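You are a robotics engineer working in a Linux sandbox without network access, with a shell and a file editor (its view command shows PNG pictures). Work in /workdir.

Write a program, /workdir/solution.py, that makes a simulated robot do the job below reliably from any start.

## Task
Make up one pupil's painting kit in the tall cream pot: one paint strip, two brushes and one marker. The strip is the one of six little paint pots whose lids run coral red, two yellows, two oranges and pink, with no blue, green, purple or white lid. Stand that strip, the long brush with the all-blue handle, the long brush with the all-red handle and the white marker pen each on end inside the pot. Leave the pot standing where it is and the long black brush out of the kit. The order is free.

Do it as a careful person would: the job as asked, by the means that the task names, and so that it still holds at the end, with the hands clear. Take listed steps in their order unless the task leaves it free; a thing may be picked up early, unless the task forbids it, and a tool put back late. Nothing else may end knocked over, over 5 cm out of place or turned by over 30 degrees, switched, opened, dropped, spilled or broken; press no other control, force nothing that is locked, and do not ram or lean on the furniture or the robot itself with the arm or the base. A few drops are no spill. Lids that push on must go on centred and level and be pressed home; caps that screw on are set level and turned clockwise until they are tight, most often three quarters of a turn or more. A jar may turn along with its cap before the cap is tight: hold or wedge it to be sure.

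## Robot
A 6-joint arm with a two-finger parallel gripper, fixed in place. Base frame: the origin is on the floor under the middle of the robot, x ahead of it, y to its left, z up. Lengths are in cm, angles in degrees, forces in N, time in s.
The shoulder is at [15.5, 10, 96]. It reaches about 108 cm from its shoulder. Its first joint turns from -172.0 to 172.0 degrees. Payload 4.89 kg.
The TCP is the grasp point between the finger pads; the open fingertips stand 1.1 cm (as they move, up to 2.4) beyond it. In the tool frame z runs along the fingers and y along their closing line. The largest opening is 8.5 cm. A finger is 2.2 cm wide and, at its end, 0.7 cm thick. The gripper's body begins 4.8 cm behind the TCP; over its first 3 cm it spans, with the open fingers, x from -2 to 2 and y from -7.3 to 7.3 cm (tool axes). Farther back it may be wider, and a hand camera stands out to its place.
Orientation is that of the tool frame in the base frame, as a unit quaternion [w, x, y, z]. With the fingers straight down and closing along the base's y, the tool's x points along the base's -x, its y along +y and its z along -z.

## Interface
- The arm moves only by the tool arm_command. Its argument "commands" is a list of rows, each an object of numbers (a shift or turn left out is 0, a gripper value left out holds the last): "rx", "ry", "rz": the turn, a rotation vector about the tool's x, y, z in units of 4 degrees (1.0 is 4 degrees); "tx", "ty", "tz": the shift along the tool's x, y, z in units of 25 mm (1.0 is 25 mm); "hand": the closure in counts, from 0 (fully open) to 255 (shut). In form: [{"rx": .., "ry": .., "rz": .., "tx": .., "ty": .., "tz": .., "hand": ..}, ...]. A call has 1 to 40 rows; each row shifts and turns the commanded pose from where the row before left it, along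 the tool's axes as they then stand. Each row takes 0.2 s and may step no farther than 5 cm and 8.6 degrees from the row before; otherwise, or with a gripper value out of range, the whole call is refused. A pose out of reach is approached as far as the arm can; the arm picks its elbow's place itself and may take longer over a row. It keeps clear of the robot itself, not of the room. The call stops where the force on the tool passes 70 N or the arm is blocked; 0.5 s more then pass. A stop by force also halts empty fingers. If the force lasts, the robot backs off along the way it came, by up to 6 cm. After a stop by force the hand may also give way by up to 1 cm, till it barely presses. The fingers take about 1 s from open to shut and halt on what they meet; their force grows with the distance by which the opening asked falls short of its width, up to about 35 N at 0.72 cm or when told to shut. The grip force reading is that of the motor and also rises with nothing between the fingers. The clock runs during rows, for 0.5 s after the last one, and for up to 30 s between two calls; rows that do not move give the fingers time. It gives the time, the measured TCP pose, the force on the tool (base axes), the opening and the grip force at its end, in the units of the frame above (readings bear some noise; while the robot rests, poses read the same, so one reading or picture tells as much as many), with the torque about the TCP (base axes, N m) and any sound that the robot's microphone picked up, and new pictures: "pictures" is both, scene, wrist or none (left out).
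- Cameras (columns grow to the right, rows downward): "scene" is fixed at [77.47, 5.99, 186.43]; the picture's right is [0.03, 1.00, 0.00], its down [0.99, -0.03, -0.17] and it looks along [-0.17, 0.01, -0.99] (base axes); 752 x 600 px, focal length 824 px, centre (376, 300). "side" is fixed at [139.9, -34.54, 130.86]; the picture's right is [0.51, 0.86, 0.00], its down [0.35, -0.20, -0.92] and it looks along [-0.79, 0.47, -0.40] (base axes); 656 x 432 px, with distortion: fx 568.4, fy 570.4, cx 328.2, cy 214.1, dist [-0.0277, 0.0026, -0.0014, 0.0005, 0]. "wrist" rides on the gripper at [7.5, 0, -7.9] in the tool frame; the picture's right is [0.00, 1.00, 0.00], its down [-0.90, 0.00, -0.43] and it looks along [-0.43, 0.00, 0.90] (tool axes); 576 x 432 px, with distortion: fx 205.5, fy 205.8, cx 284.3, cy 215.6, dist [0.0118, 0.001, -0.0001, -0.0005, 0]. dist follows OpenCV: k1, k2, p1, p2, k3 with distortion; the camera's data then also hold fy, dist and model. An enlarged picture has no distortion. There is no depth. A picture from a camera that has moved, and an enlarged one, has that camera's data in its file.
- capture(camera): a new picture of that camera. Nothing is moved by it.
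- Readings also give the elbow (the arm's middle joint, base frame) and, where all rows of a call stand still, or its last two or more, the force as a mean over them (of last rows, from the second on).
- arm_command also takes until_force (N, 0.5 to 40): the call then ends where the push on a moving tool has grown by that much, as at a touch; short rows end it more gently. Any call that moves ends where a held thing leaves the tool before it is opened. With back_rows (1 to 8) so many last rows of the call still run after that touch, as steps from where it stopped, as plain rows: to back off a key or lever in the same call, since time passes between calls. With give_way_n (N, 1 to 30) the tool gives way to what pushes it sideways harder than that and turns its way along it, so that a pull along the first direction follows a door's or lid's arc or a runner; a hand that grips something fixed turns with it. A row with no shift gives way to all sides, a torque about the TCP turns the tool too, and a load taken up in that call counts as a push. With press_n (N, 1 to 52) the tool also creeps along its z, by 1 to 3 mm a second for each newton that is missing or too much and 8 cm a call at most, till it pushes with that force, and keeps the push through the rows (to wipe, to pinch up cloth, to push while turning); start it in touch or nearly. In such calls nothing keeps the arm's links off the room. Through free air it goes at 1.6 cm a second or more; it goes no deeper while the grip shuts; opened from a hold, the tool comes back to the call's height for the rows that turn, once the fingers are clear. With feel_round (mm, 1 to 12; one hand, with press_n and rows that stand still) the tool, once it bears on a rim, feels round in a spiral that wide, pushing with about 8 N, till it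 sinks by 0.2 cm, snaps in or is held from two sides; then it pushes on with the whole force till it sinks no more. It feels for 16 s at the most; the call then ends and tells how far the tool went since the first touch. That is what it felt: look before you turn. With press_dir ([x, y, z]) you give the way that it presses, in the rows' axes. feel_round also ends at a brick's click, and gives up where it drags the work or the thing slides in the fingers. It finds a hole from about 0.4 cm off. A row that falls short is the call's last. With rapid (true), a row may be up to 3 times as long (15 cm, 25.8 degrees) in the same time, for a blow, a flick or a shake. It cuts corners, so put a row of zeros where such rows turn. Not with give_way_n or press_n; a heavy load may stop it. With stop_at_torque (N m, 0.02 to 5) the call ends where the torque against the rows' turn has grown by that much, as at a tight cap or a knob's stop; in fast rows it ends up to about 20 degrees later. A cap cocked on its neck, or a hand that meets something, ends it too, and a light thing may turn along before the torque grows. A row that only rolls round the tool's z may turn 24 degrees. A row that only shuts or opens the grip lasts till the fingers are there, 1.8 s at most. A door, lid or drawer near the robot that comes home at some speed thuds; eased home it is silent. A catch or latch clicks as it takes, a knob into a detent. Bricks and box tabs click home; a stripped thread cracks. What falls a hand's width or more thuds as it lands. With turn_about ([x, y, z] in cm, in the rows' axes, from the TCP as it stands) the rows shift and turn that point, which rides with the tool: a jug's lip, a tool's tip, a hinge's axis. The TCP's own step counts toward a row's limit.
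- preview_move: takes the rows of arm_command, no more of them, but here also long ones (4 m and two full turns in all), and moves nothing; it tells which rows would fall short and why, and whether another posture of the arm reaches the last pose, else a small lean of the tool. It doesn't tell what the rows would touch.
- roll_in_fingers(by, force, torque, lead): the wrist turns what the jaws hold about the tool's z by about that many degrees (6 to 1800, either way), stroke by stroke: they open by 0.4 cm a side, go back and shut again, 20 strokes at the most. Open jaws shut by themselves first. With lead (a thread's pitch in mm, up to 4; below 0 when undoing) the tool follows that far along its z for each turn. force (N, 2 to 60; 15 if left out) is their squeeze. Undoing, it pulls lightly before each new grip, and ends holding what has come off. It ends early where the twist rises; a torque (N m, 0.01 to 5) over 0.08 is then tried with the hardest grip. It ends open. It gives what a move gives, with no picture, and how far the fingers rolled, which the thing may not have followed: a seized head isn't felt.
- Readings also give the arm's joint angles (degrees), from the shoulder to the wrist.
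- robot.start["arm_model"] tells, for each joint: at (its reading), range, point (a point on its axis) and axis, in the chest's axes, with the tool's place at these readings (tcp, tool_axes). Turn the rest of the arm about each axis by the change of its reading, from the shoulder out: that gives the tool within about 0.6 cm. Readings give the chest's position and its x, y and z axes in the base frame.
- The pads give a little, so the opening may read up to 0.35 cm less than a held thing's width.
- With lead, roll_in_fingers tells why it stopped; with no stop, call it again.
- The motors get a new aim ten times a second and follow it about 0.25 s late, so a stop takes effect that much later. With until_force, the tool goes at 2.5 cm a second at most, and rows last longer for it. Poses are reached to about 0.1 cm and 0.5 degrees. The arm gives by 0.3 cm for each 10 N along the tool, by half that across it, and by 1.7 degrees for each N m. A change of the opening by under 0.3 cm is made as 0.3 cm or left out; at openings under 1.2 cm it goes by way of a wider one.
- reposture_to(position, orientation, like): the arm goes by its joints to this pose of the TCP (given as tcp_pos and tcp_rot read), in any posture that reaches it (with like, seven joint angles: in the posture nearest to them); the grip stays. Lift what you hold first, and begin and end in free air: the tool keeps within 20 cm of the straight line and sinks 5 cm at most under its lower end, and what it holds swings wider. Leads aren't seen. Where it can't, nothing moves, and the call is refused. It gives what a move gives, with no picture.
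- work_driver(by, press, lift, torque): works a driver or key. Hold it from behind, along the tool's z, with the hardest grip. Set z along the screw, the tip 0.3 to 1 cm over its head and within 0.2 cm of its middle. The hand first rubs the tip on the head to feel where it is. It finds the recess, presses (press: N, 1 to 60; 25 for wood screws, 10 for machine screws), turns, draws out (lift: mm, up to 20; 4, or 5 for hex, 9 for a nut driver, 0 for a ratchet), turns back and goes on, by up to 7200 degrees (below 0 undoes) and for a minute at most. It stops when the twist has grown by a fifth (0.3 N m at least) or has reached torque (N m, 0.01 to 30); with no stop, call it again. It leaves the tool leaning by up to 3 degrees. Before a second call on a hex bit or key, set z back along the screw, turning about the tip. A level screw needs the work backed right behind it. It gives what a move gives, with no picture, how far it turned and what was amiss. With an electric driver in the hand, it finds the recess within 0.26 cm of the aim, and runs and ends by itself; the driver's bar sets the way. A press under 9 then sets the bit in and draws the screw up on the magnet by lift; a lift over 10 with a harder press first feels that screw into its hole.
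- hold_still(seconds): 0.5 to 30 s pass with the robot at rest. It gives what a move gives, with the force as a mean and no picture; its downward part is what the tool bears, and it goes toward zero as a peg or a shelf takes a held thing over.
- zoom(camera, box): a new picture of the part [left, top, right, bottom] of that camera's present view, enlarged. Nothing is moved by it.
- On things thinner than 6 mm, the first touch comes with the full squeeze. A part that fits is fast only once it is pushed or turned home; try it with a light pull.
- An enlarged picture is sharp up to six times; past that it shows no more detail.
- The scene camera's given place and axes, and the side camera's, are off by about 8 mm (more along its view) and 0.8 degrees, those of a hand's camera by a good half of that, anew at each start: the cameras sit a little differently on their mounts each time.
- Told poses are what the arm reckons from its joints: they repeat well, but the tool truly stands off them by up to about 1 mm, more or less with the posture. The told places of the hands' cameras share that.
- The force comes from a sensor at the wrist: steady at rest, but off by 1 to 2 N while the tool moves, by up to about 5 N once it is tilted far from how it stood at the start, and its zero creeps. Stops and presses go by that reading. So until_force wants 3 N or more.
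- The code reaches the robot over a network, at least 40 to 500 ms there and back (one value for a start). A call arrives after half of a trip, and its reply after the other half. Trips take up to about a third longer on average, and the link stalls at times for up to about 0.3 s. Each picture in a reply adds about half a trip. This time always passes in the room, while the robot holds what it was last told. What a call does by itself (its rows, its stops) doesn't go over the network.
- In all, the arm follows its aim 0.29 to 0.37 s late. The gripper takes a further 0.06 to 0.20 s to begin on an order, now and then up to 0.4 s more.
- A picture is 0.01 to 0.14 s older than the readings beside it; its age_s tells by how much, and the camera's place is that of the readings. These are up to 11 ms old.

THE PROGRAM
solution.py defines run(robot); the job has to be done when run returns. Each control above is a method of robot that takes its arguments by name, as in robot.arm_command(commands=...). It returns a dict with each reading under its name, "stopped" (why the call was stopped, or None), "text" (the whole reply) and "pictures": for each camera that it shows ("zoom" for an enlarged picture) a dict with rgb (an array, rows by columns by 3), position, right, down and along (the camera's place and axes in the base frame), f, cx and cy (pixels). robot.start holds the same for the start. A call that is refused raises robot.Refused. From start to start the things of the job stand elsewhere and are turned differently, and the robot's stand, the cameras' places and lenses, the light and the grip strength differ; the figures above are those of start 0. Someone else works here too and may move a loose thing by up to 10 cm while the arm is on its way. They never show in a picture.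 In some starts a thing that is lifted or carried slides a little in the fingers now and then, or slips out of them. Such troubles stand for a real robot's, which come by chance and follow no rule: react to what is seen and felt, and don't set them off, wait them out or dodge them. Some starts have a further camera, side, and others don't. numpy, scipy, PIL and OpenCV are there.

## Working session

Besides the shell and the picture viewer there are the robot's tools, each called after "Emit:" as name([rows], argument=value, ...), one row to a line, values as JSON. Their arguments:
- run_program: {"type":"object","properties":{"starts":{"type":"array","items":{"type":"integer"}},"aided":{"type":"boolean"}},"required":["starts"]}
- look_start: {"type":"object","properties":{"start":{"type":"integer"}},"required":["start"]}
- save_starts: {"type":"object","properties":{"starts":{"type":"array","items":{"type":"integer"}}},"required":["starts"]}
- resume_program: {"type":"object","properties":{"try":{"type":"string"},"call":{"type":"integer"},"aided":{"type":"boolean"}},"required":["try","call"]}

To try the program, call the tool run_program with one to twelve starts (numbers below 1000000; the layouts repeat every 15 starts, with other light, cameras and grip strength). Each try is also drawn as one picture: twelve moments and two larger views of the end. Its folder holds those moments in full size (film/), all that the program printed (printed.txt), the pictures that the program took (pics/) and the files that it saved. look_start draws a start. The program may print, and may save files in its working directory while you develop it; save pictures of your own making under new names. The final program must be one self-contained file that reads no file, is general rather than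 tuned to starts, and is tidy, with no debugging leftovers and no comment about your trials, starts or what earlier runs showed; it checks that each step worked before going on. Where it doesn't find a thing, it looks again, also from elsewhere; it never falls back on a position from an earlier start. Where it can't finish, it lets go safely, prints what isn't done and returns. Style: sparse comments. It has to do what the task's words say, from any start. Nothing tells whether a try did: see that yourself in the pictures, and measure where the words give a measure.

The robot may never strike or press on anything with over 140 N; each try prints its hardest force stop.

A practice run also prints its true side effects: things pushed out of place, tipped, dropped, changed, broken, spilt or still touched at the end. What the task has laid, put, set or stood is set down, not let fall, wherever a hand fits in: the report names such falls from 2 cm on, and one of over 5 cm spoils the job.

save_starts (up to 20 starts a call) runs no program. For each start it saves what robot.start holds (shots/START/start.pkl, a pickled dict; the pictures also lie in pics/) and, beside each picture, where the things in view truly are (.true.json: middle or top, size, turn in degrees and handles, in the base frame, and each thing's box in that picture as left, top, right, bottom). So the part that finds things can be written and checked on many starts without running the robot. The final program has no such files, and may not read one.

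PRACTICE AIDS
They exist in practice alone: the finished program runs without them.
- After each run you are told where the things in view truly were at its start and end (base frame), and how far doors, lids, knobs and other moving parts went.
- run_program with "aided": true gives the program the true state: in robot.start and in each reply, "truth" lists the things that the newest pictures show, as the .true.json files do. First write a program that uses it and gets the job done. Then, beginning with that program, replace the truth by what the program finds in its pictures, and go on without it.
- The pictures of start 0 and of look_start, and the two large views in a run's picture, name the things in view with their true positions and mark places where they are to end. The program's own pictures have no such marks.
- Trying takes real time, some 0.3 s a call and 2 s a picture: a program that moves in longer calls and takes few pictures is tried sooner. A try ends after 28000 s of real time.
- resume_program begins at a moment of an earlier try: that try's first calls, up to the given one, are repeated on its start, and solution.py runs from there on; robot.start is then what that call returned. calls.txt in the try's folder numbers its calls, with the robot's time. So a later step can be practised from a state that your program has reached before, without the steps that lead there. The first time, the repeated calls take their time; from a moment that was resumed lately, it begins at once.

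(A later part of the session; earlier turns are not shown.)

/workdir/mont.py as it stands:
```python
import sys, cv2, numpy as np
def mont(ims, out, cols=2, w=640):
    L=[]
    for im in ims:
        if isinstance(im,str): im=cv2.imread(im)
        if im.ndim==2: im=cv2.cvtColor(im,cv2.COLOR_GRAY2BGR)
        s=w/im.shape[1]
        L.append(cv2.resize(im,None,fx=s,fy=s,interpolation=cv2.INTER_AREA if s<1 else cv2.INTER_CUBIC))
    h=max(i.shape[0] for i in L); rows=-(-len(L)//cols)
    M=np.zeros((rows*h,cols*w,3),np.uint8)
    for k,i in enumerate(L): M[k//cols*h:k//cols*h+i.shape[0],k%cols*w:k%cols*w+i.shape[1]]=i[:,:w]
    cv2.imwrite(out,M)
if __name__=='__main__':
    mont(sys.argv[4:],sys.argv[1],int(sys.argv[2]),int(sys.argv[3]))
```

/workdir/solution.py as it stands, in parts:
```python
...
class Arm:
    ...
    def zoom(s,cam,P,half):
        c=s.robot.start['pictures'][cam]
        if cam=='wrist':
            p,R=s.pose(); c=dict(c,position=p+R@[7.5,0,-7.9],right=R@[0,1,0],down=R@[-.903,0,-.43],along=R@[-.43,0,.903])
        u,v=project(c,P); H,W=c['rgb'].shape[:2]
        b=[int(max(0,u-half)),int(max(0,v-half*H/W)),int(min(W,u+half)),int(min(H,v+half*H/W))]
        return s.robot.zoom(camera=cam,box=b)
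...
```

```bash
cd /workdir; cat > dev/p0_head.py <<'EOF'
"""Stand the warm paint strip, the white marker and the blue and red brushes in the cream pot.

Lengths are in cm and angles in degrees, in the robot's base frame unless said otherwise.
"""
from dataclasses import dataclass
from itertools import combinations, product

import cv2
import numpy as np
from scipy.optimize import least_squares
from scipy.spatial import cKDTree
from scipy.spatial.transform import Rotation

TABLE = 75.0
UP = np.array([0.0, 0.0, 1.0])


class Setback(Exception):
    """A step did not work; the thing is looked for and tried again."""


def norm(v):
    return np.linalg.norm(v, axis=-1)


def unit(v):
    return v / np.maximum(norm(v), 1e-9)[..., None]


def dot(a, b):
    return np.sum(a * b, axis=-1)


def heading(degrees):
    a = np.radians(degrees)
    return np.stack([np.cos(a), np.sin(a), np.zeros_like(a)], axis=-1)


def bearing(v):
    return np.degrees(np.arctan2(v[..., 1], v[..., 0]))


def frame(z, x):
    """Rotation(s) with the given z axis and an x axis as near to x as can be."""
    z = unit(z)
    x = unit(x - dot(x, z)[..., None] * z)
    return np.stack(np.broadcast_arrays(x, np.cross(z, x), z), axis=-1)


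def turned(R, v):
    return np.einsum("...ij,...j->...i", R, v)


def disc(radius, step):
    g = np.arange(-np.floor(radius / step), np.floor(radius / step) + 1) * step
    points = np.array([(x, y, 0.0) for x in g for y in g])
    return points[norm(points) <= radius + 1e-6]
EOF
cat > dev/p1_arm.py <<'EOF'


# ---------------------------------------------------------------- arm

class Kinematics:
    """Closed-form joint angles of the arm, elbow up, with the link sizes of its told model."""

    def __init__(self, start):
        model = start["arm_model"]
        joints = [0, 1, 3, 4, 5, 6]
        base, shoulder, elbow, wrist1, wrist2, wrist3 = np.array(model["point"])[joints]
        axes = np.array(model["axis"])[joints]
        self.limits = np.array(model["range"])[joints]
        self.base = base + start["chest position"]
        self.upper = norm(np.cross(elbow - shoulder, axes[1]))
        self.fore = norm(np.cross(wrist1 - elbow, axes[1]))
        self.aside = (wrist2 - base) @ axes[1]
        self.wrist = (wrist3 - wrist2) @ axes[4]
        self.tool = (model["tcp"] - wrist2) @ axes[5]

    def wrist_axes(self, p, z):
        centre = p - self.tool * z - self.base
        sine = np.minimum(self.aside / norm(centre[..., :2]), 1)
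        pan = bearing(centre) - np.degrees(np.arcsin(sine))
        return centre, pan, unit(np.cross(z, heading(pan + 90)))

    def solve(self, p, R):
        """Joint angles, and the places of elbow, first wrist joint and wrist centre."""
        x, z = R[..., 0], R[..., 2]
        centre, pan, link = self.wrist_axes(p, z)
        out, side = heading(pan), heading(pan + 90)
        first = centre - self.wrist * link - self.aside * side
        cosine = (dot(first, first) - self.upper ** 2 - self.fore ** 2) / (2 * self.upper * self.fore)
        bend = np.arccos(np.clip(cosine, -1, 1))
        lift = (np.arctan2(dot(first, out), first[..., 2])
                - np.arctan2(self.fore * np.sin(bend), self.upper + self.fore * np.cos(bend)))
        pitch = lift + bend + np.arctan2(link[..., 2], dot(link, out))
        swing = np.arccos(np.clip(dot(z, side), -1, 1))
        roll = np.arctan2(dot(x, np.cross(link, z)), -dot(x, link))
        angles = np.degrees(np.stack([np.radians(pan), lift, bend, pitch, swing, roll], axis=-1))
        elbow = self.upper * (np.sin(lift)[..., None] * out + np.cos(lift)[..., None] * UP)
        return angles, self.base + elbow, self.base + first, self.base + centre

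    def slack(self, p, R):
        """Degrees left to the nearest joint stop or singular posture; negative if out of reach."""
        angles = self.solve(p, R)[0]
        low = np.maximum(self.limits[:, 0], [-180, -180, 14, -180, 18, -180])
        high = np.minimum(self.limits[:, 1], [180, 180, 158, 260, 162, 180])
        return np.minimum(angles - low, high - angles).min(axis=-1) - 2

    def path(self, start, goal, share):
        """Poses at these shares of a straight way on which the last joint turns evenly."""
        (p0, R0), (p1, R1) = start, goal
        t = np.asarray(share)[:, None]
        p = p0 + t * (p1 - p0)
        z = unit(R0[:, 2] + t * (R1[:, 2] - R0[:, 2]))
        roll0, roll1 = self.solve(p0, R0)[0][5], self.solve(p1, R1)[0][5]
        roll = np.radians(roll0 + t * (roll1 - roll0))
        link = self.wrist_axes(p, z)[2]
        return p, frame(z, np.sin(roll) * np.cross(link, z) - np.cos(roll) * link)


class Arm:
    def __init__(self, robot):
        self.robot = robot
        self.kin = Kinematics(robot.start)
        self.state = robot.start

    @property
    def pose(self):
        w, x, y, z = self.state["tcp_rot"]
        return np.array(self.state["tcp_pos"], float), Rotation.from_quat([x, y, z, w]).as_matrix()

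    @property
    def width(self):
        return self.state["width"]

    def rows(self, start, goal, step):
        count = max(1, int(np.ceil(norm(goal[0] - start[0]) / step)))
        while True:
            p, R = self.kin.path(start, goal, np.linspace(0, 1, count + 1))
            back = R[:-1].transpose(0, 2, 1)
            turns = Rotation.from_matrix(back @ R[1:]).as_rotvec(degrees=True)
            if norm(turns).max() <= 8:
                break
            count += 1
            if count > 200:
                raise Setback("the way leads through a singular posture")
        values = np.hstack([turned(back, np.diff(p, axis=0)) / 2.5, turns / 4])
        return [dict(zip(("tx", "ty", "tz", "rx", "ry", "rz"), row.tolist())) for row in values]

    def send(self, rows, **options):
        for first in range(0, len(rows), 40):
            self.state = self.robot.arm_command(commands=rows[first:first + 40], **options)
            if self.state["stopped"]:
                break
        return self.state["stopped"]

    def move(self, *poses, step=4.0, **options):
        """Go through the poses; gives the reason if the move was stopped."""
        poses = [self.pose, *poses]
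        rows = [row for a, b in zip(poses, poses[1:]) for row in self.rows(a, b, step)]
        return self.send(rows, **options)

    def shift(self, by, **options):
        p, R = self.pose
        return self.move((p + by, R), **options)

    def open_to(self, width):
        counts = np.interp(width, [0, 0.8, 2.9, 8.5], [255, 230, 170, 0])
        self.send([{"hand": int(round(counts))}])
EOF
cat dev/p0_head.py dev/p1_arm.py > solution.py; cat >> solution.py <<'EOF'
import pickle
def run(robot):
    A=Arm(robot); K=A.kin
    print(K.solve(*A.pose)[0], robot.start['joint angles'])
    T={t['name']:t for t in robot.start['truth']}
    D={'start':{k:v for k,v in robot.start.items()},'views':[]}
    def snap(cam,box,tag):
        r=robot.zoom(camera=cam,box=box)
        D['views'].append(dict(r['pictures']['zoom'],cam=cam,tag=tag,truth=r['truth'],pose=A.pose))
    def aim(target,eye,yaw):
        for k in range(40):
            out=unit((eye-K.base)*[1,1,0])
            R=frame(target-eye,-heading(bearing(out)+yaw)); p=eye-R@[7.5,0,-7.9]
            if K.slack(p,R)>25 or K.slack(p,R)>3 and K.solve(p,R)[0][2]>35: return p,R
            eye=eye-out
    def triple(target,tag):
        p,R=aim(target,target+[0,0,43],0)
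        out=unit((p-K.base)*[1,1,0]); side=np.cross(UP,out)
        for d in (0*out,-6*out+0*side,-3*out+5.2*side):
            print(A.move((p+d,R)))
            snap('wrist',[124,0,444,240],tag)
    pot=np.array(T['brush pot']['centre'])*[1,1,0]+[0,0,75]
    triple(pot,'pot')
    out=unit((pot-K.base)*[1,1,0]); side=np.cross(UP,out)
    for s in (1,-1):
        print(A.move(aim(pot,pot+s*16*side+[0,0,38],-s*90)))
        snap('wrist',[124,0,444,240],'cal')
    for n in ('red round brush','warm paint strip','white marker pen'):
        triple(np.array(T[n]['centre'])*[1,1,0]+[0,0,75],n)
        if n!='warm paint strip':
            snap('scene',[0,0,752,600],'scene')
    pickle.dump(D,open('data.pkl','wb'))
EOF
```

```text
(no output)
```

Emit:
run_program(starts=[2,4,6,8], aided=true)

```text
start 2: the program ran to its end; ended at 38 s after 30 calls; force stops 0; side effects: none; picture: runs/005_start2/film.png
truly, at the start (base frame, cm): warm paint strip middle [63.4, -21.7, 75.8], turned -73.0 degrees; brush pot middle [64.0, 12.0, 80.0], turned 101.0 degrees; blue round brush middle [81.7, 28.0, 75.5], turned -130.0 degrees; red round brush middle [70.2, 36.0, 75.5], turned -146.0 degrees; white marker pen middle [87.3, -32.3, 75.7], turned -31.0 degrees; orange paint lid middle [64.6, -25.8, 76.7], turned to -0.0 degrees (shut 0.0, open 150.0); amber paint lid middle [63.8, -23.1, 76.7], turned to -0.0 degrees (shut 0.0, open 150.0); pink paint lid middle [65.4, -28.5, 76.7], turned to -0.0 degrees (shut 0.0, open 150.0); yellow paint lid middle [63.0, -20.4, 76.7], turned to -0.0 degrees (shut 0.0, open 150.0); lemon paint lid middle [62.1, -17.6, 76.7], turned to -0.0 degrees (shut 0.0, open 150.0); coral paint lid middle [61.3, -14.9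, 76.7], turned to -0.0 degrees (shut 0.0, open 150.0)
truly, at the end (base frame, cm): warm paint strip middle [63.4, -21.7, 75.8], turned -73.0 degrees; brush pot middle [64.0, 12.0, 80.0], turned 101.0 degrees; blue round brush middle [81.7, 28.0, 75.5], turned -130.0 degrees; red round brush middle [70.2, 36.0, 75.5], turned -146.0 degrees; white marker pen middle [87.3, -32.3, 75.7], turned -31.0 degrees; yellow paint lid middle [63.0, -20.4, 76.7], turned to -0.0 degrees (shut 0.0, open 150.0); amber paint lid middle [63.8, -23.1, 76.7], turned to -0.0 degrees (shut 0.0, open 150.0); lemon paint lid middle [62.1, -17.6, 76.7], turned to -0.0 degrees (shut 0.0, open 150.0); orange paint lid middle [64.6, -25.8, 76.7], turned to -0.0 degrees (shut 0.0, open 150.0); coral paint lid middle [61.3, -14.9, 76.7], turned to -0.0 degrees (shut 0.0, open 150.0); pink paint lid middle [65.4, -28.5, 76.7], turned to -0.0 degrees (shut 0.0, open 150.0); green jar lid middle [96.2, -14.1, 80.6], turned 0.0 degrees
truly, parts that move: orange paint lid turns from 0 (shut) to 150 (open) degrees: -0 at the start, -0 to -0 on the way, -0 at the end; amber paint lid turns from 0 (shut) to 150 (open) degrees: -0 at the start, -0 to -0 on the way, -0 at the end; pink paint lid turns from 0 (shut) to 150 (open) degrees: -0 at the start, -0 to -0 on the way, -0 at the end; yellow paint lid turns from 0 (shut) to 150 (open) degrees: -0 at the start, -0 to -0 on the way, -0 at the end; lemon paint lid turns from 0 (shut) to 150 (open) degrees: -0 at the start, -0 to -0 on the way, -0 at the end; coral paint lid turns from 0 (shut) to 150 (open) degrees: -0 at the start, -0 to -0 on the way, -0 at the end; ink pad lid turns from 0 (shut) to 175 (open) degrees: 175 at the start, 175 to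 175 on the way, 175 at the end
[-46.24799429  35.23708793  42.89315525  78.13024319  90.
 -46.13340277] [-46.3, 5.0, 0.0, 84.4, 89.3, 90.0, -46.2]
None
None
None
None
None
None
None
None
None
None
None
None
None
None

start 4: the program ran to its end; ended at 34 s after 30 calls; force stops 0; side effects: none; picture: runs/005_start4/film.png
truly, at the start (base frame, cm): warm paint strip middle [47.0, -20.0, 75.8], turned -59.0 degrees; brush pot middle [59.4, -20.6, 80.0], turned 64.0 degrees; blue round brush middle [77.5, -18.0, 75.5], turned -175.0 degrees; red round brush middle [89.1, -2.5, 75.5], turned 18.0 degrees; white marker pen middle [40.8, -78.4, 75.7], turned 123.0 degrees; pink paint lid middle [50.5, -26.1, 76.7], turned to -0.0 degrees (shut 0.0, open 150.0); orange paint lid middle [49.1, -23.7, 76.7], turned to -0.0 degrees (shut 0.0, open 150.0); amber paint lid middle [47.7, -21.3, 76.7], turned to -0.0 degrees (shut 0.0, open 150.0); yellow paint lid middle [46.2, -18.8, 76.7], turned to -0.0 degrees (shut 0.0, open 150.0); lemon paint lid middle [44.8, -16.4, 76.7], turned to -0.0 degrees (shut 0.0, open 150.0); sponge middle [58.0, -3.0, 76.6]; leaf canvas block middle [67.0, -36.0, 75.8], turned -92.0 degrees; coral paint lid middle [43.3, -14.0, 76.7], turned to -0.0 degrees (shut 0.0, open 150.0); black round brush middle [77.1, -9.8, 75.5], turned -175.0 degrees; rubber stamp middle [70.0, 3.0, 78.9], turned -90.0 degrees; flower canvas block middle [84.0, -37.0, 75.8], turned -87.0 degrees
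truly, at the end (base frame, cm): warm paint strip middle [47.0, -20.0, 75.8], turned -59.0 degrees; brush pot middle [59.4, -20.6, 80.0], turned 64.0 degrees; blue round brush middle [77.5, -18.0, 75.5], turned -175.0 degrees; red round brush middle [89.1, -2.5, 75.5], turned 18.0 degrees; white marker pen middle [40.8, -78.4, 75.7], turned 123.0 degrees; green jar lid middle [58.0, -58.0, 80.6], turned -45.0 degrees; green paint jar middle [58.0, -58.0, 78.0], turned -45.0 degrees
truly, parts that move: pink paint lid turns from 0 (shut) to 150 (open) degrees: -0 at the start, -0 to -0 on the way, -0 at the end; orange paint lid turns from 0 (shut) to 150 (open) degrees: -0 at the start, -0 to -0 on the way, -0 at the end; amber paint lid turns from 0 (shut) to 150 (open) degrees: -0 at the start, -0 to -0 on the way, -0 at the end; yellow paint lid turns from 0 (shut) to 150 (open) degrees: -0 at the start, -0 to -0 on the way, -0 at the end; lemon paint lid turns from 0 (shut) to 150 (open) degrees: -0 at the start, -0 to -0 on the way, -0 at the end; coral paint lid turns from 0 (shut) to 150 (open) degrees: -0 at the start, -0 to -0 on the way, -0 at the end; ink pad lid turns from 0 (shut) to 175 (open) degrees: 175 at the start, 175 to 175 on the way, 175 at the end
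[-33.78641916  42.10558578  37.29086133  79.55544151  90.03135565
 -33.90105419] [-33.7, 10.8, 0.0, 83.7, 94.6, 90.1, -33.9]
None
None
None
None
None
None
None
None
None
None
None
None
None
None

start 6: the program ran to its end; ended at 37 s after 30 calls; force stops 0; side effects: none; picture: runs/005_start6/film.png
truly, at the start (base frame, cm): warm paint strip middle [63.6, -14.2, 75.8], turned 29.0 degrees; brush pot middle [70.0, 4.7, 80.0], turned -82.0 degrees; blue round brush middle [78.1, 26.0, 75.5], turned -127.0 degrees; red round brush middle [75.1, 34.2, 75.5], turned -130.0 degrees; white marker pen middle [92.9, -26.9, 75.7], turned 118.0 degrees; coral paint lid middle [57.4, -17.7, 76.7], turned to -0.0 degrees (shut 0.0, open 150.0); lemon paint lid middle [59.9, -16.3, 76.7], turned to -0.0 degrees (shut 0.0, open 150.0); yellow paint lid middle [62.4, -15.0, 76.7], turned to -0.0 degrees (shut 0.0, open 150.0)
truly, at the end (base frame, cm): warm paint strip middle [63.6, -14.2, 75.8], turned 29.0 degrees; brush pot middle [70.0, 4.7, 80.0], turned -82.0 degrees; blue round brush middle [78.1, 26.0, 75.5], turned -127.0 degrees; red round brush middle [75.1, 34.2, 75.5], turned -130.0 degrees; white marker pen middle [92.9, -26.9, 75.7], turned 118.0 degrees; pink paint lid middle [69.8, -10.8, 76.7], turned to -0.0 degrees (shut 0.0, open 150.0); orange paint lid middle [67.3, -12.2, 76.7], turned to -0.0 degrees (shut 0.0, open 150.0); amber paint lid middle [64.8, -13.6, 76.7], turned to -0.0 degrees (shut 0.0, open 150.0); yellow paint lid middle [62.4, -15.0, 76.7], turned to -0.0 degrees (shut 0.0, open 150.0); green jar lid middle [92.6, -10.6, 80.6], turned 0.0 degrees; lemon paint lid middle [59.9, -16.3, 76.7], turned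 to -0.0 degrees (shut 0.0, open 150.0); coral paint lid middle [57.4, -17.7, 76.7], turned to -0.0 degrees (shut 0.0, open 150.0); green paint jar middle [92.6, -10.6, 78.0], turned 0.0 degrees
truly, parts that move: coral paint lid turns from 0 (shut) to 150 (open) degrees: -0 at the start, -0 to -0 on the way, -0 at the end; lemon paint lid turns from 0 (shut) to 150 (open) degrees: -0 at the start, -0 to -0 on the way, -0 at the end; yellow paint lid turns from 0 (shut) to 150 (open) degrees: -0 at the start, -0 to -0 on the way, -0 at the end; pink paint lid turns from 0 (shut) to 150 (open) degrees: -0 at the start, -0 to -0 on the way, -0 at the end; orange paint lid turns from 0 (shut) to 150 (open) degrees: -0 at the start, -0 to -0 on the way, -0 at the end; amber paint lid turns from 0 (shut) to 150 (open) degrees: -0 at the start, -0 to -0 on the way, -0 at the end; ink pad lid turns from 0 (shut) to 175 (open) degrees: 175 at the start, 175 to 175 on the way, 175 at the end
[-58.2235661   36.66204771  49.00915398  85.51347902  90.03722838
 -58.33810638] [-58.3, 7.5, 0.0, 89.9, 97.3, 90.0, -58.3]
None
None
None
None
None
None
None
None
None
None
None
None
None
None

start 8: the program ran to its end; ended at 37 s after 30 calls; force stops 0; side effects: none; picture: runs/005_start8/film.png
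truly, at the start (base frame, cm): warm paint strip middle [65.4, 0.1, 75.8], turned -16.0 degrees; brush pot middle [66.2, 19.1, 80.0], turned 147.0 degrees; blue round brush middle [78.1, 31.5, 75.5], turned -130.0 degrees; red round brush middle [75.1, 34.2, 75.5], turned -130.0 degrees; white marker pen middle [60.2, -10.1, 75.7], turned 154.0 degrees; sponge middle [53.7, 28.3, 76.6]; rubber stamp middle [58.0, 41.0, 78.9], turned -45.0 degrees; index card middle [45.3, 39.6, 75.1], turned -135.0 degrees; coral paint lid middle [58.6, 2.0, 76.7], turned to -0.0 degrees (shut 0.0, open 150.0); black round brush middle [72.1, 37.0, 75.5], turned -130.0 degrees; ink pad lid middle [63.2, 48.5, 75.9], turned to 175.0 degrees (shut 0.0, open 175.0); lemon paint lid middle [61.3, 1.2, 76.7], turned to -0.0 degrees (shut 0.0, open 150.0); yellow paint lid middle [64.0, 0.4, 76.7], turned to -0.0 degrees (shut 0.0, open 150.0); ink pad middle [57.9, 53.8, 75.7], turned -135.0 degrees; amber paint lid middle [66.7, -0.4, 76.7], turned to -0.0 degrees (shut 0.0, open 150.0)
truly, at the end (base frame, cm): warm paint strip middle [65.4, 0.1, 75.8], turned -16.0 degrees; brush pot middle [66.2, 19.1, 80.0], turned 147.0 degrees; blue round brush middle [78.1, 31.5, 75.5], turned -130.0 degrees; red round brush middle [75.1, 34.2, 75.5], turned -130.0 degrees; white marker pen middle [60.2, -10.1, 75.7], turned 154.0 degrees; yellow paint lid middle [64.0, 0.4, 76.7], turned to -0.0 degrees (shut 0.0, open 150.0); amber paint lid middle [66.7, -0.4, 76.7], turned to -0.0 degrees (shut 0.0, open 150.0); lemon paint lid middle [61.3, 1.2, 76.7], turned to -0.0 degrees (shut 0.0, open 150.0); orange paint lid middle [69.5, -1.2, 76.7], turned to -0.0 degrees (shut 0.0, open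 150.0); coral paint lid middle [58.6, 2.0, 76.7], turned to -0.0 degrees (shut 0.0, open 150.0); pink paint lid middle [72.2, -2.0, 76.7], turned to -0.0 degrees (shut 0.0, open 150.0); green jar lid middle [92.6, -10.6, 80.6], turned 0.0 degrees; leaf canvas block middle [83.4, 11.3, 75.8], turned -47.0 degrees; green paint jar middle [92.6, -10.6, 78.0], turned 0.0 degrees
truly, parts that move: coral paint lid turns from 0 (shut) to 150 (open) degrees: -0 at the start, -0 to -0 on the way, -0 at the end; ink pad lid turns from 0 (shut) to 175 (open) degrees: 175 at the start, 175 to 175 on the way, 175 at the end; lemon paint lid turns from 0 (shut) to 150 (open) degrees: -0 at the start, -0 to -0 on the way, -0 at the end; yellow paint lid turns from 0 (shut) to 150 (open) degrees: -0 at the start, -0 to -0 on the way, -0 at the end; amber paint lid turns from 0 (shut) to 150 (open) degrees: -0 at the start, -0 to -0 on the way, -0 at the end; orange paint lid turns from 0 (shut) to 150 (open) degrees: -0 at the start, -0 to -0 on the way, -0 at the end; pink paint lid turns from 0 (shut) to 150 (open) degrees: -0 at the start, -0 to -0 on the way, -0 at the end
[15.91862404 27.77288156 66.19064416 93.96352572 90.         15.91862404] [15.9, 0.6, 0.0, 100.6, 101.2, 90.0, 15.9]
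None
None
None
None
None
None
None
None
None
None
None
None
None
None
```

```bash
cd /workdir; sed -i 's/self.wrist = (wrist3 - wrist2) @ axes\[4\]/self.wrist = (wrist2 - wrist3) @ axes[4]/' dev/p1_arm.py
cat > dev/p2_cam.py <<'EOF'


# ---------------------------------------------------------------- cameras

class View:
    """A picture without distortion; `mount` is the shift and turn that corrects its told pose."""

    def __init__(self, picture, camera, mount):
        self.rgb, self.camera, self.mount = picture["rgb"], camera, mount
        self.f, self.centre = picture["f"], np.array([picture["cx"], picture["cy"]]) - 0.5
        self.told_eye = np.array(picture["position"], float)
        self.told_axes = frame(np.array(picture["along"]), np.array(picture["right"]))

    @property
    def eye(self):
        return self.told_eye + self.told_axes @ self.mount[:3]

    @property
    def axes(self):
        return self.told_axes @ Rotation.from_rotvec(self.mount[3:], degrees=True).as_matrix()

    def project(self, points):
        local = (points - self.eye) @ self.axes
        return self.centre + self.f * local[..., :2] / np.maximum(local[..., 2:], 1e-3)

    def on_level(self, pixels, z):
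        flat = (pixels - self.centre) / self.f
        rays = np.concatenate([flat, np.ones_like(flat[..., :1])], axis=-1) @ self.axes.T
        return self.eye + rays * ((z - self.eye[2]) / np.minimum(rays[..., 2], -1e-3))[..., None]

    def shows(self, points):
        pixels = self.project(points)
        return np.all((pixels > 1) & (pixels < np.array(self.rgb.shape[1::-1]) - 2), axis=-1)

    def plan(self, grid):
        """Grey picture resampled at a grid of places, and where it is valid."""
        grey = cv2.cvtColor(self.rgb, cv2.COLOR_RGB2GRAY)
        pixels = self.project(grid).astype(np.float32)
        return cv2.remap(grey, pixels, None, cv2.INTER_CUBIC, borderMode=cv2.BORDER_REPLICATE), self.shows(grid)


def table_grid(centre, half, step, along=heading(0)):
    g = np.arange(-half, half, step)
    across = np.cross(UP, along)
    return centre * [1, 1, 0] + TABLE * UP + g[None, :, None] * along + g[:, None, None] * across


def shared_marks(views, centre):
    """Pixel pairs that show the same spot of the table in two views."""
    grid = table_grid(centre, 36, 0.125)
    sift = cv2.SIFT_create(3000, contrastThreshold=0.015)
    marks = []
    for view in views:
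        picture, valid = view.plan(grid)
        keys, codes = sift.detectAndCompute(picture, cv2.erode(np.uint8(valid), np.ones((13, 13))))
        spots = np.array([key.pt for key in keys]).reshape(-1, 2) * 0.125
        marks.append((grid[0, 0] + np.pad(spots, ((0, 0), (0, 1))), codes))
    pairs = []
    for (a, (spots_a, codes_a)), (b, (spots_b, codes_b)) in combinations(zip(views, marks), 2):
        if min(len(spots_a), len(spots_b)) < 20:
            continue
        near = norm(spots_a[:, None, :2] - spots_b[None, :, :2]) < 7
        found = cv2.BFMatcher().knnMatch(codes_a, codes_b, k=2, mask=np.uint8(near))
        good = [m[0] for m in found if len(m) == 2 and m[0].distance < 0.7 * m[1].distance]
        if len(good) < 15:
            continue
        pa, pb = spots_a[[m.queryIdx for m in good]], spots_b[[m.trainIdx for m in good]]
        flat = cv2.findHomography(pa[:, :2], pb[:, :2], cv2.RANSAC, 0.13)[1].ravel() > 0
        if flat.sum() >= 12:
            pairs.append((a, a.project(pa[flat]), b, b.project(pb[flat])))
    return pairs


def calibrate(views, mounts, centre):
    """Correct the mounts, in place, so that all views agree about the table top."""
    spread = np.array([0.45] * 6 + [0.8] * 6)

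    def misfit(values):
        mounts["wrist"][:], mounts["scene"][:] = values[:6], values[6:]
        gaps = [(a.on_level(pa, TABLE) - b.on_level(pb, TABLE))[:, :2].ravel() for a, pa, b, pb in pairs]
        return np.concatenate(gaps + [0.1 * values / spread])

    values = np.concatenate([mounts["wrist"], mounts["scene"]])
    for _ in range(2):
        pairs = shared_marks(views, centre)
        values = least_squares(misfit, values, loss="cauchy", f_scale=0.1).x
        gaps = misfit(values)
    return sum(len(pair[1]) for pair in pairs), np.median(np.abs(gaps))


def stereo(a, b, centre):
    """Points that stand above the table, from two views taken at one height."""
    base = (b.eye - a.eye) * [1, 1, 0]
    step = 0.2
    grid = table_grid(centre, 48, step, unit(base))
    (left, seen_left), (right, seen_right) = a.plan(grid), b.plan(grid)
    matcher = cv2.StereoSGBM_create(-4, 48, 5, P1=200, P2=1600, disp12MaxDiff=1, preFilterCap=31,
                                    uniquenessRatio=15, speckleWindowSize=40, speckleRange=1,
                                    mode=cv2.STEREO_SGBM_MODE_HH)
    shift = matcher.compute(left, right) / 16
    rows, columns = np.nonzero(seen_left & (shift > 0))
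    shift = shift[rows, columns]
    both = seen_right[rows, np.maximum(columns - np.int32(shift) - 3, 0)]
    share = (shift * step / (shift * step + norm(base)))[both, None]
    spots = grid[rows[both], columns[both]]
    points = spots + share * (a.eye - spots)
    return points[points[:, 2] > TABLE + 0.9]


def relief(views, centre):
    """Columns of points under all that two of the stereo pairs agree on."""
    clouds = [stereo(a, b, centre) for a, b in combinations(views, 2)]
    agreed = [a[cKDTree(b).query(a, distance_upper_bound=0.5)[0] < 1] for a, b in combinations(clouds, 2)]
    cells, counts = np.unique(np.round(np.vstack(agreed) / 0.7), axis=0, return_counts=True)
    tops = cells[counts >= 4] * 0.7
    columns = np.vstack([tops - drop * UP for drop in np.arange(0, 24, 0.7)])
    return np.unique(np.round(columns[columns[:, 2] > TABLE + 0.9], 2), axis=0)
EOF
cat > dev/t_cal.py <<'EOF'
import sys,pickle,time,glob
exec(''.join(open(f'dev/{n}.py').read() for n in ['p0_head','p1_arm','p2_cam']))
from mont import mont
ims=[]
for d in sorted(glob.glob('runs/005_*')):
    D=pickle.load(open(glob.glob(d+'/**/data.pkl',recursive=True)[0],'rb'))
    T={t['name']:t for t in D['start']['truth']}
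    M={'wrist':np.zeros(6),'scene':np.zeros(6)}
    V=[View(v,v['cam'],M[v['cam']]) for v in D['views']]
    pot=np.array(T['brush pot']['centre'])
    t=time.time()
    print(d,calibrate([V[0],V[2],V[3],V[4],V[-1]],M,pot),np.round(M['wrist'],2),np.round(M['scene'],2),time.time()-t)
    M2={'wrist':np.zeros(6),'scene':np.zeros(6)}
    V2=[View(v,v['cam'],M2[v['cam']]) for v in D['views']]
    print('   all',calibrate(V2,M2,pot),np.round(M2['wrist'],2),np.round(M2['scene'],2))
    t=time.time()
    c=np.array(T['red round brush']['centre'])
    P=np.vstack([relief(V[5:8],c)]); print(len(P),time.time()-t)
    g=table_grid(c,40,.15)
    im=cv2.remap(V[5].rgb,V[5].project(g).astype(np.float32),None,1)[:,:,::-1].copy()
    for n,t in T.items():
        if 'centre' in t: cv2.circle(im,np.int32((V[5].on_level(V[5].project(np.array(t['centre'])),TABLE)-g[0,0])[:2]/.15),2,(0,255,0),-1)
    h=np.zeros(im.shape[:2],np.uint8)
    for p in P[np.argsort(P[:,2])]:
        u=np.int32((p-g[0,0])[:2]/.15); cv2.rectangle(h,u-2,u+2,int(min(255,(p[2]-75)*18)),-1)
    ims+= [im,cv2.applyColorMap(h,cv2.COLORMAP_TURBO)]
mont(ims,'v/a.png',4,400)
EOF
PYTHONPATH=. python3 dev/t_cal.py
```

```text
Traceback (most recent call last):
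  File "/workdir/dev/t_cal.py", line 2, in <module>
    exec(''.join(open(f'dev/{n}.py').read() for n in ['p0_head','p1_arm','p2_cam']))
    ~~~~^^^^^^^^^^^^^^^^^^^^^^^^^^^^^^^^^^^^^^^^^^^^^^^^^^^^^^^^^^^^^^^^^^^^^^^^^^^^
  File "<string>", line 8, in <module>
ModuleNotFoundError: No module named 'cv2'
```

View /workdir/v/a.png

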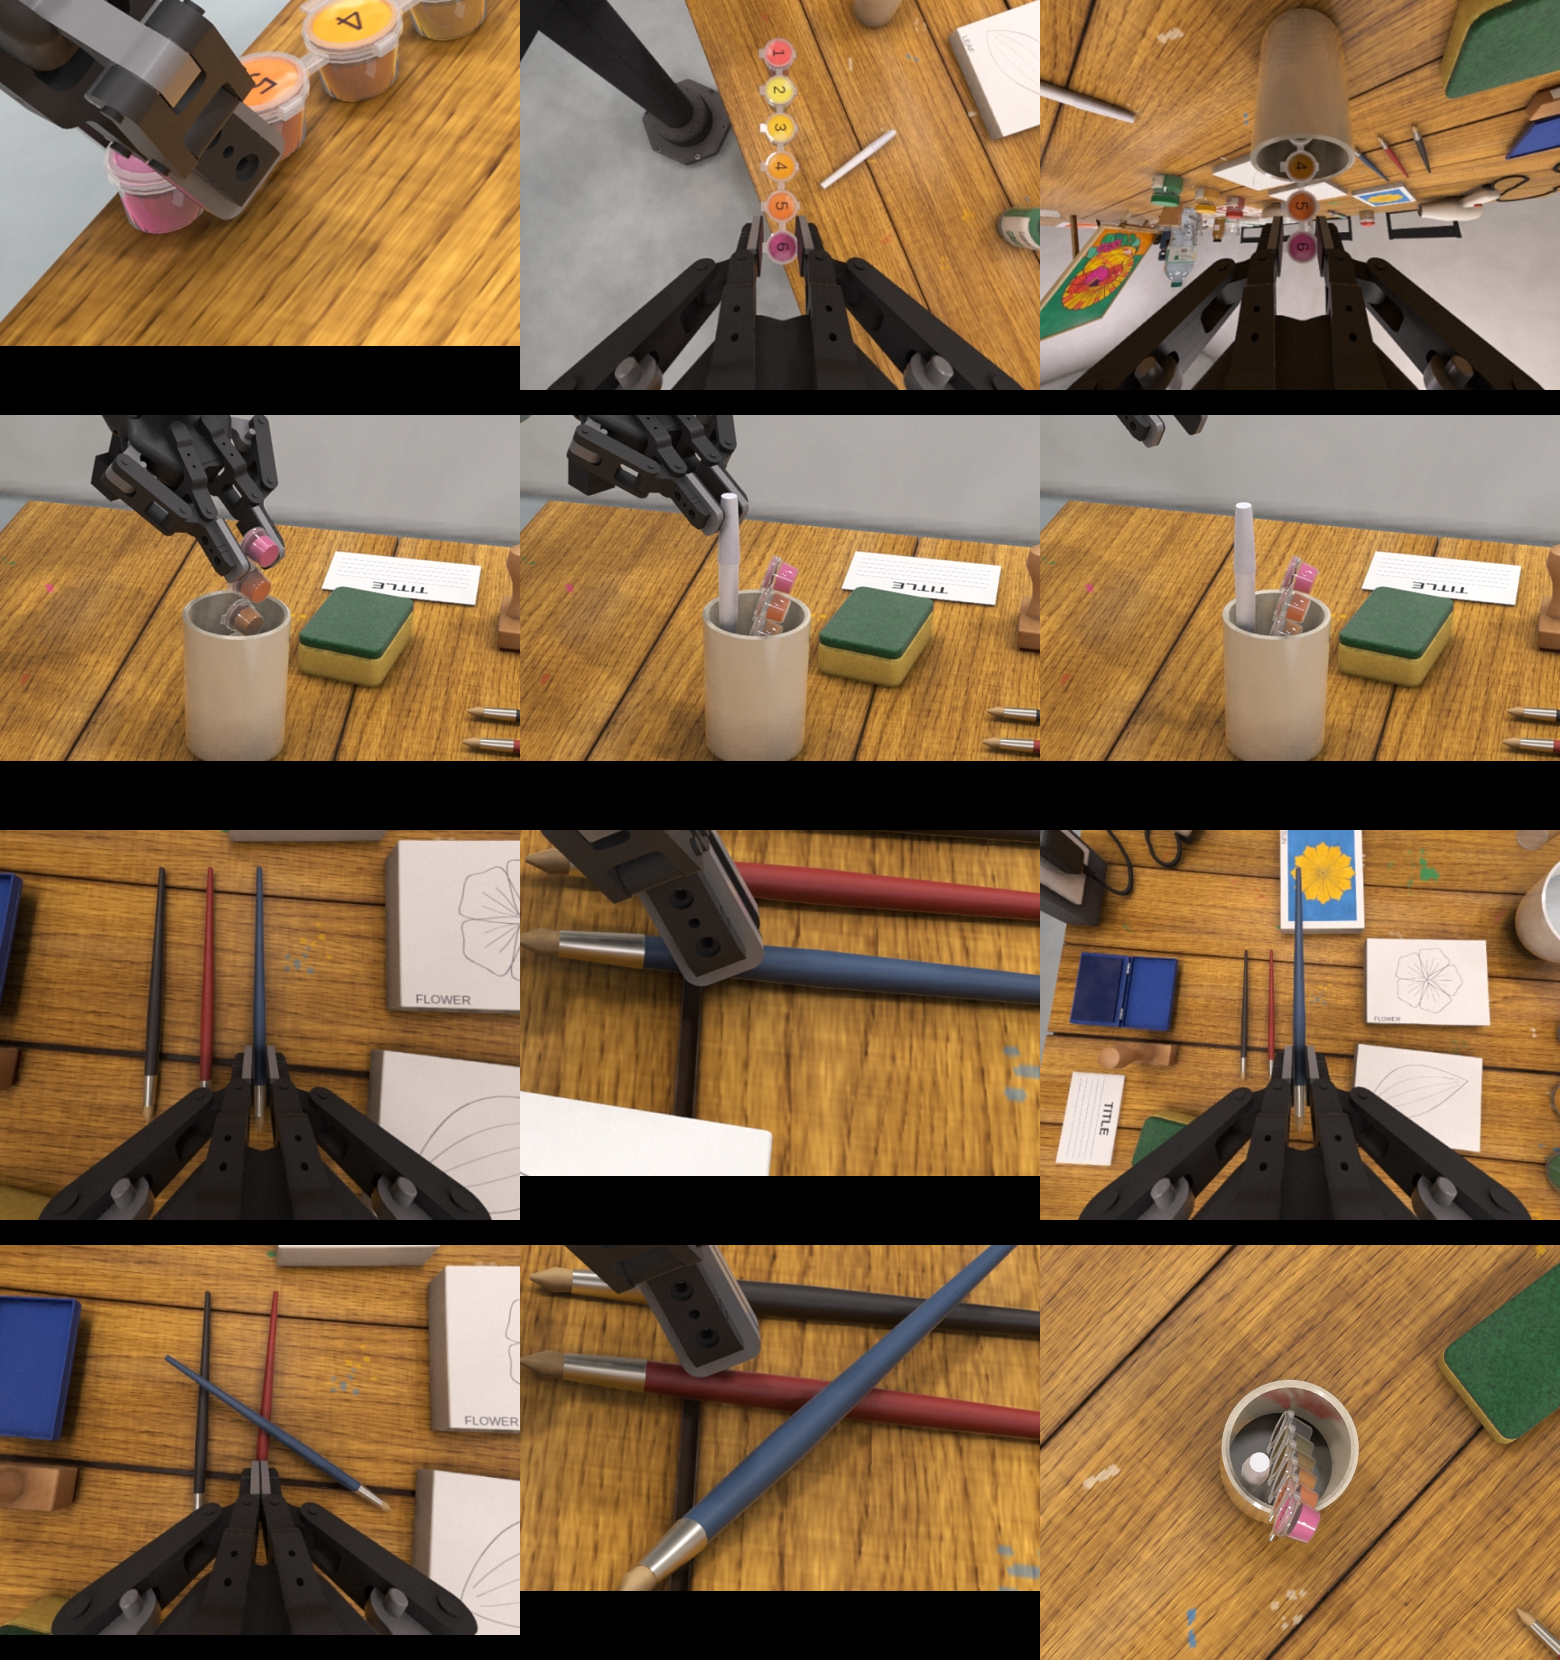

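```bash
cd /workdir; cp mont.py dev/; python3 dev/t_cal.py
```

```text
runs/005_start2 (3752, np.float64(0.020735495525187275)) [-0.16  0.16  0.87  0.23  0.39 -0.33] [-0.07  0.54  1.22 -0.09 -0.71 -0.46] 12.195225477218628
   all (27535, np.float64(0.02160236094169221)) [-0.11  0.15  0.87  0.2   0.27 -0.25] [ 0.3   0.43  1.11 -0.13 -0.91 -0.3 ]
5692 1.0098803043365479
runs/005_start4 (1967, np.float64(0.0247639715648873)) [-0.19 -0.19  0.87 -0.35 -0.22  0.34] [ 1.11 -0.25 -0.23 -0.59 -0.03  0.43] 9.179111957550049
   all (16831, np.float64(0.025304997204822044)) [-0.28 -0.18  0.77 -0.38  0.03  0.12] [ 1.1  -0.22 -0.51 -0.61  0.    0.12]
7446 0.6039876937866211
runs/005_start6 (3037, np.float64(0.027256146050655516)) [-0.26  0.53  0.1  -0.   -0.2   0.54] [0.21 0.83 0.62 0.42 0.01 0.83] 12.359336376190186
   all (25616, np.float64(0.033909612206720396)) [-0.36  0.56  0.04  0.    0.04  0.33] [ 0.26  0.45  0.52  0.25 -0.03  0.53]
4887 0.758826494216919
runs/005_start8 (3096, np.float64(0.020456162762595653)) [ 0.22 -0.43 -0.49 -0.15  0.19 -0.26] [-0.36  0.63  0.76 -0.04  0.85  0.05] 8.410283327102661
   all (36011, np.float64(0.02258591633381002)) [ 0.21 -0.45 -0.43 -0.14  0.27 -0.43] [-0.3   0.61  0.89 -0.07  0.83 -0.14]
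5426 0.8891069889068604
```

View /workdir/v/a.png

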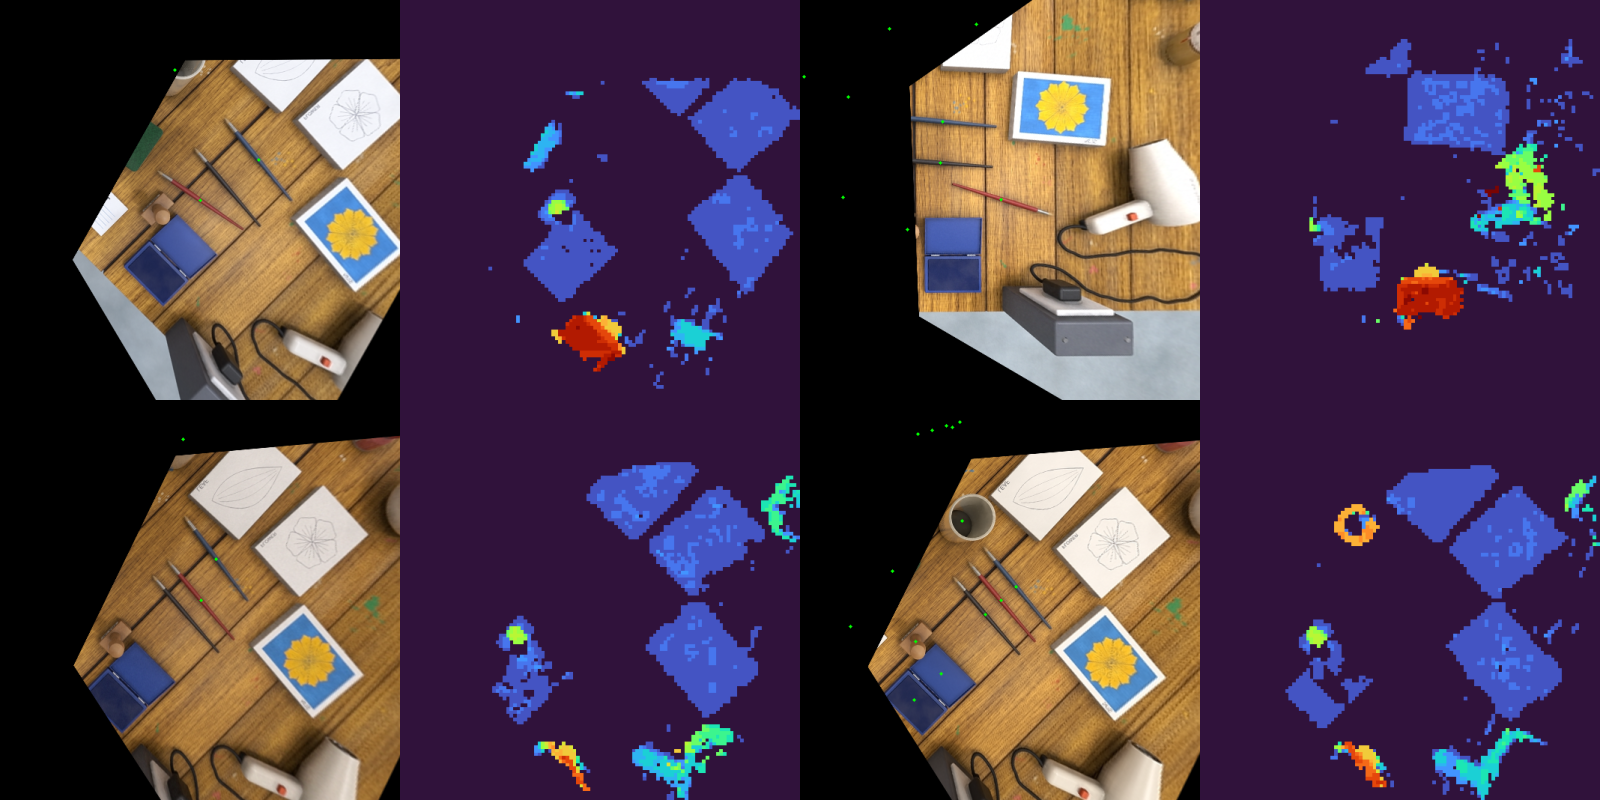

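```bash
cd /workdir
cat > dev/t_col.py <<'EOF'
import sys,pickle,time,glob
exec(''.join(open(f'dev/{n}.py').read() for n in ['p0_head','p1_arm','p2_cam']))
np.set_printoptions(precision=2,suppress=True,linewidth=150)
def wood(rgb):
    x=rgb[::3,::3].reshape(-1,3).astype(float)+1
    a,b=np.log(x[:,0]/x[:,1]),np.log(x[:,2]/x[:,1])
    m=(a>.15)&(a<.6)&(b<-.4)&(b>-1.3)&(x[:,1]>50)
    return np.median(x[m],0)
for i in range(20):
    s=pickle.load(open(f'shots/{i}/start.pkl','rb'))
    out=[]
    for c in ('scene','wrist'):
        im=s['pictures'][c]['rgb']; w=wood(im)
        x=im.reshape(-1,3).astype(float); m=x[(x.min(1)>np.percentile(x.min(1),99))]; wh=np.median(m,0)
        out.append(f'{c} wood {w} {np.log(w[[0,2]]/w[1])} white {wh}')
    if i%2==0: print(i,*out)
for d in sorted(glob.glob('runs/005_*'))[:2]:
    D=pickle.load(open(glob.glob(d+'/**/data.pkl',recursive=True)[0],'rb'))
    print([ (v['cam'][0],)+tuple(int(k) for k in wood(v['rgb'])) for v in D['views']])
# profiles from the close-ups
import json
def load(p):
    j=json.load(open(p[:-4]+'.json')); j['rgb']=cv2.imread(p)[:,:,::-1].copy(); return View(j,'x',np.zeros(6))
ims=[]
def band(v,c,yaw,z,L=12):
    u=heading(yaw); n=np.cross(UP,u)
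    g=np.array([c[0],c[1],z])+np.arange(-L,L,1/60)[None,:,None]*u+np.arange(-2,2,1/60)[:,None,None]*n
    im=cv2.remap(v.rgb,v.project(g).astype(np.float32),None,cv2.INTER_CUBIC)[:,:,::-1].copy()
    for k in range(2*L): cv2.line(im,(k*60,0),(k*60,12),(255,255,255),1); cv2.putText(im,str(k),(k*60,26),0,.45,(255,255,255))
    ims.append(im)
D=pickle.load(open(glob.glob('runs/005_start8/**/data.pkl',recursive=True)[0],'rb'))
T={t['name']:t for t in D['start']['truth']}
M={'wrist':np.array([ 0.21,-0.45,-0.43,-0.14,0.27,-0.43]),'scene':np.zeros(6)}
V=[View(v,v['cam'],M[v['cam']]) for v in D['views']]
for n,k,z in (('blue round brush',5,75.45),('red round brush',5,75.45),('warm paint strip',9,76.7),('white marker pen',12,75.7)):
    band(V[k],T[n]['centre'],T[n]['yaw'],z)
cv2.imwrite('v/a.png',np.vstack(ims))
EOF
python3 dev/t_col.py
```

```text
0 scene wood [169. 120.  62.] [ 0.34 -0.66] white [244. 235. 228.] wrist wood [188. 130.  64.] [ 0.37 -0.71] white [245. 230. 223.]
2 scene wood [170. 127.  71.] [ 0.29 -0.58] white [252. 254. 255.] wrist wood [191. 143.  77.] [ 0.29 -0.62] white [255. 255. 255.]
4 scene wood [169. 123.  65.] [ 0.32 -0.64] white [246. 244. 240.] wrist wood [220. 163.  87.] [ 0.3  -0.63] white [nan nan nan]
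6 scene wood [158. 118.  62.] [ 0.29 -0.64] white [232. 235. 235.] wrist wood [168. 121.  62.] [ 0.33 -0.67] white [216. 209. 206.]
8 scene wood [171. 129.  67.] [ 0.28 -0.66] white [245. 248. 244.] wrist wood [183. 131.  66.] [ 0.33 -0.69] white [253. 245. 236.]
10 scene wood [172. 121.  62.] [ 0.35 -0.67] white [252. 243. 236.] wrist wood [191. 136.  68.] [ 0.34 -0.69] white [255. 252. 246.]
12 scene wood [181. 128.  66.] [ 0.35 -0.66] white [249. 241. 237.] wrist wood [194. 139.  71.] [ 0.33 -0.67] white [252. 247. 242.]
14 scene wood [169. 115.  58.] [ 0.38 -0.68] white [247. 231. 222.] wrist wood [187. 140.  73.] [ 0.29 -0.65] white [176. 185. 190.]
16 scene wood [171. 122.  58.] [ 0.34 -0.74] white [239. 234. 223.] wrist wood [202. 143.  69.] [ 0.35 -0.73] white [255. 253. 246.]
18 scene wood [157. 115.  61.] [ 0.31 -0.63] white [237. 237. 236.] wrist wood [170. 127.  67.] [ 0.29 -0.64] white [240. 242. 247.]
[('w', 181, 135, 75), ('w', 187, 139, 77), ('w', 168, 125, 68), ('w', 175, 130, 71), ('w', 179, 133, 73), ('w', 162, 121, 66), ('w', 167, 124, 68), ('w', 171, 127, 69), ('s', 176, 132, 74), ('w', 181, 135, 75), ('w', 174, 130, 73), ('w', 189, 141, 78), ('w', 177, 131, 70), ('w', 180, 134, 72), ('w', 177, 132, 70), ('s', 176, 132, 74)]
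[('w', 189, 139, 75), ('w', 203, 150, 81), ('w', 187, 137, 75), ('w', 187, 136, 71), ('w', 195, 143, 77), ('w', 193, 143, 78), ('w', 182, 135, 74), ('w', 182, 135, 74), ('s', 169, 123, 65), ('w', 213, 158, 86), ('w', 196, 145, 78), ('w', 221, 164, 90), ('w', 195, 143, 77), ('w', 190, 139, 75), ('w', 201, 148, 79), ('s', 167, 122, 63)]
numpy/_core/fromnumeric.py:3860: RuntimeWarning: Mean of empty slice.
  return _methods._mean(a, axis=axis, dtype=dtype,
numpy/_core/_methods.py:136: RuntimeWarning: invalid value encountered in divide
  ret = um.true_divide(
```

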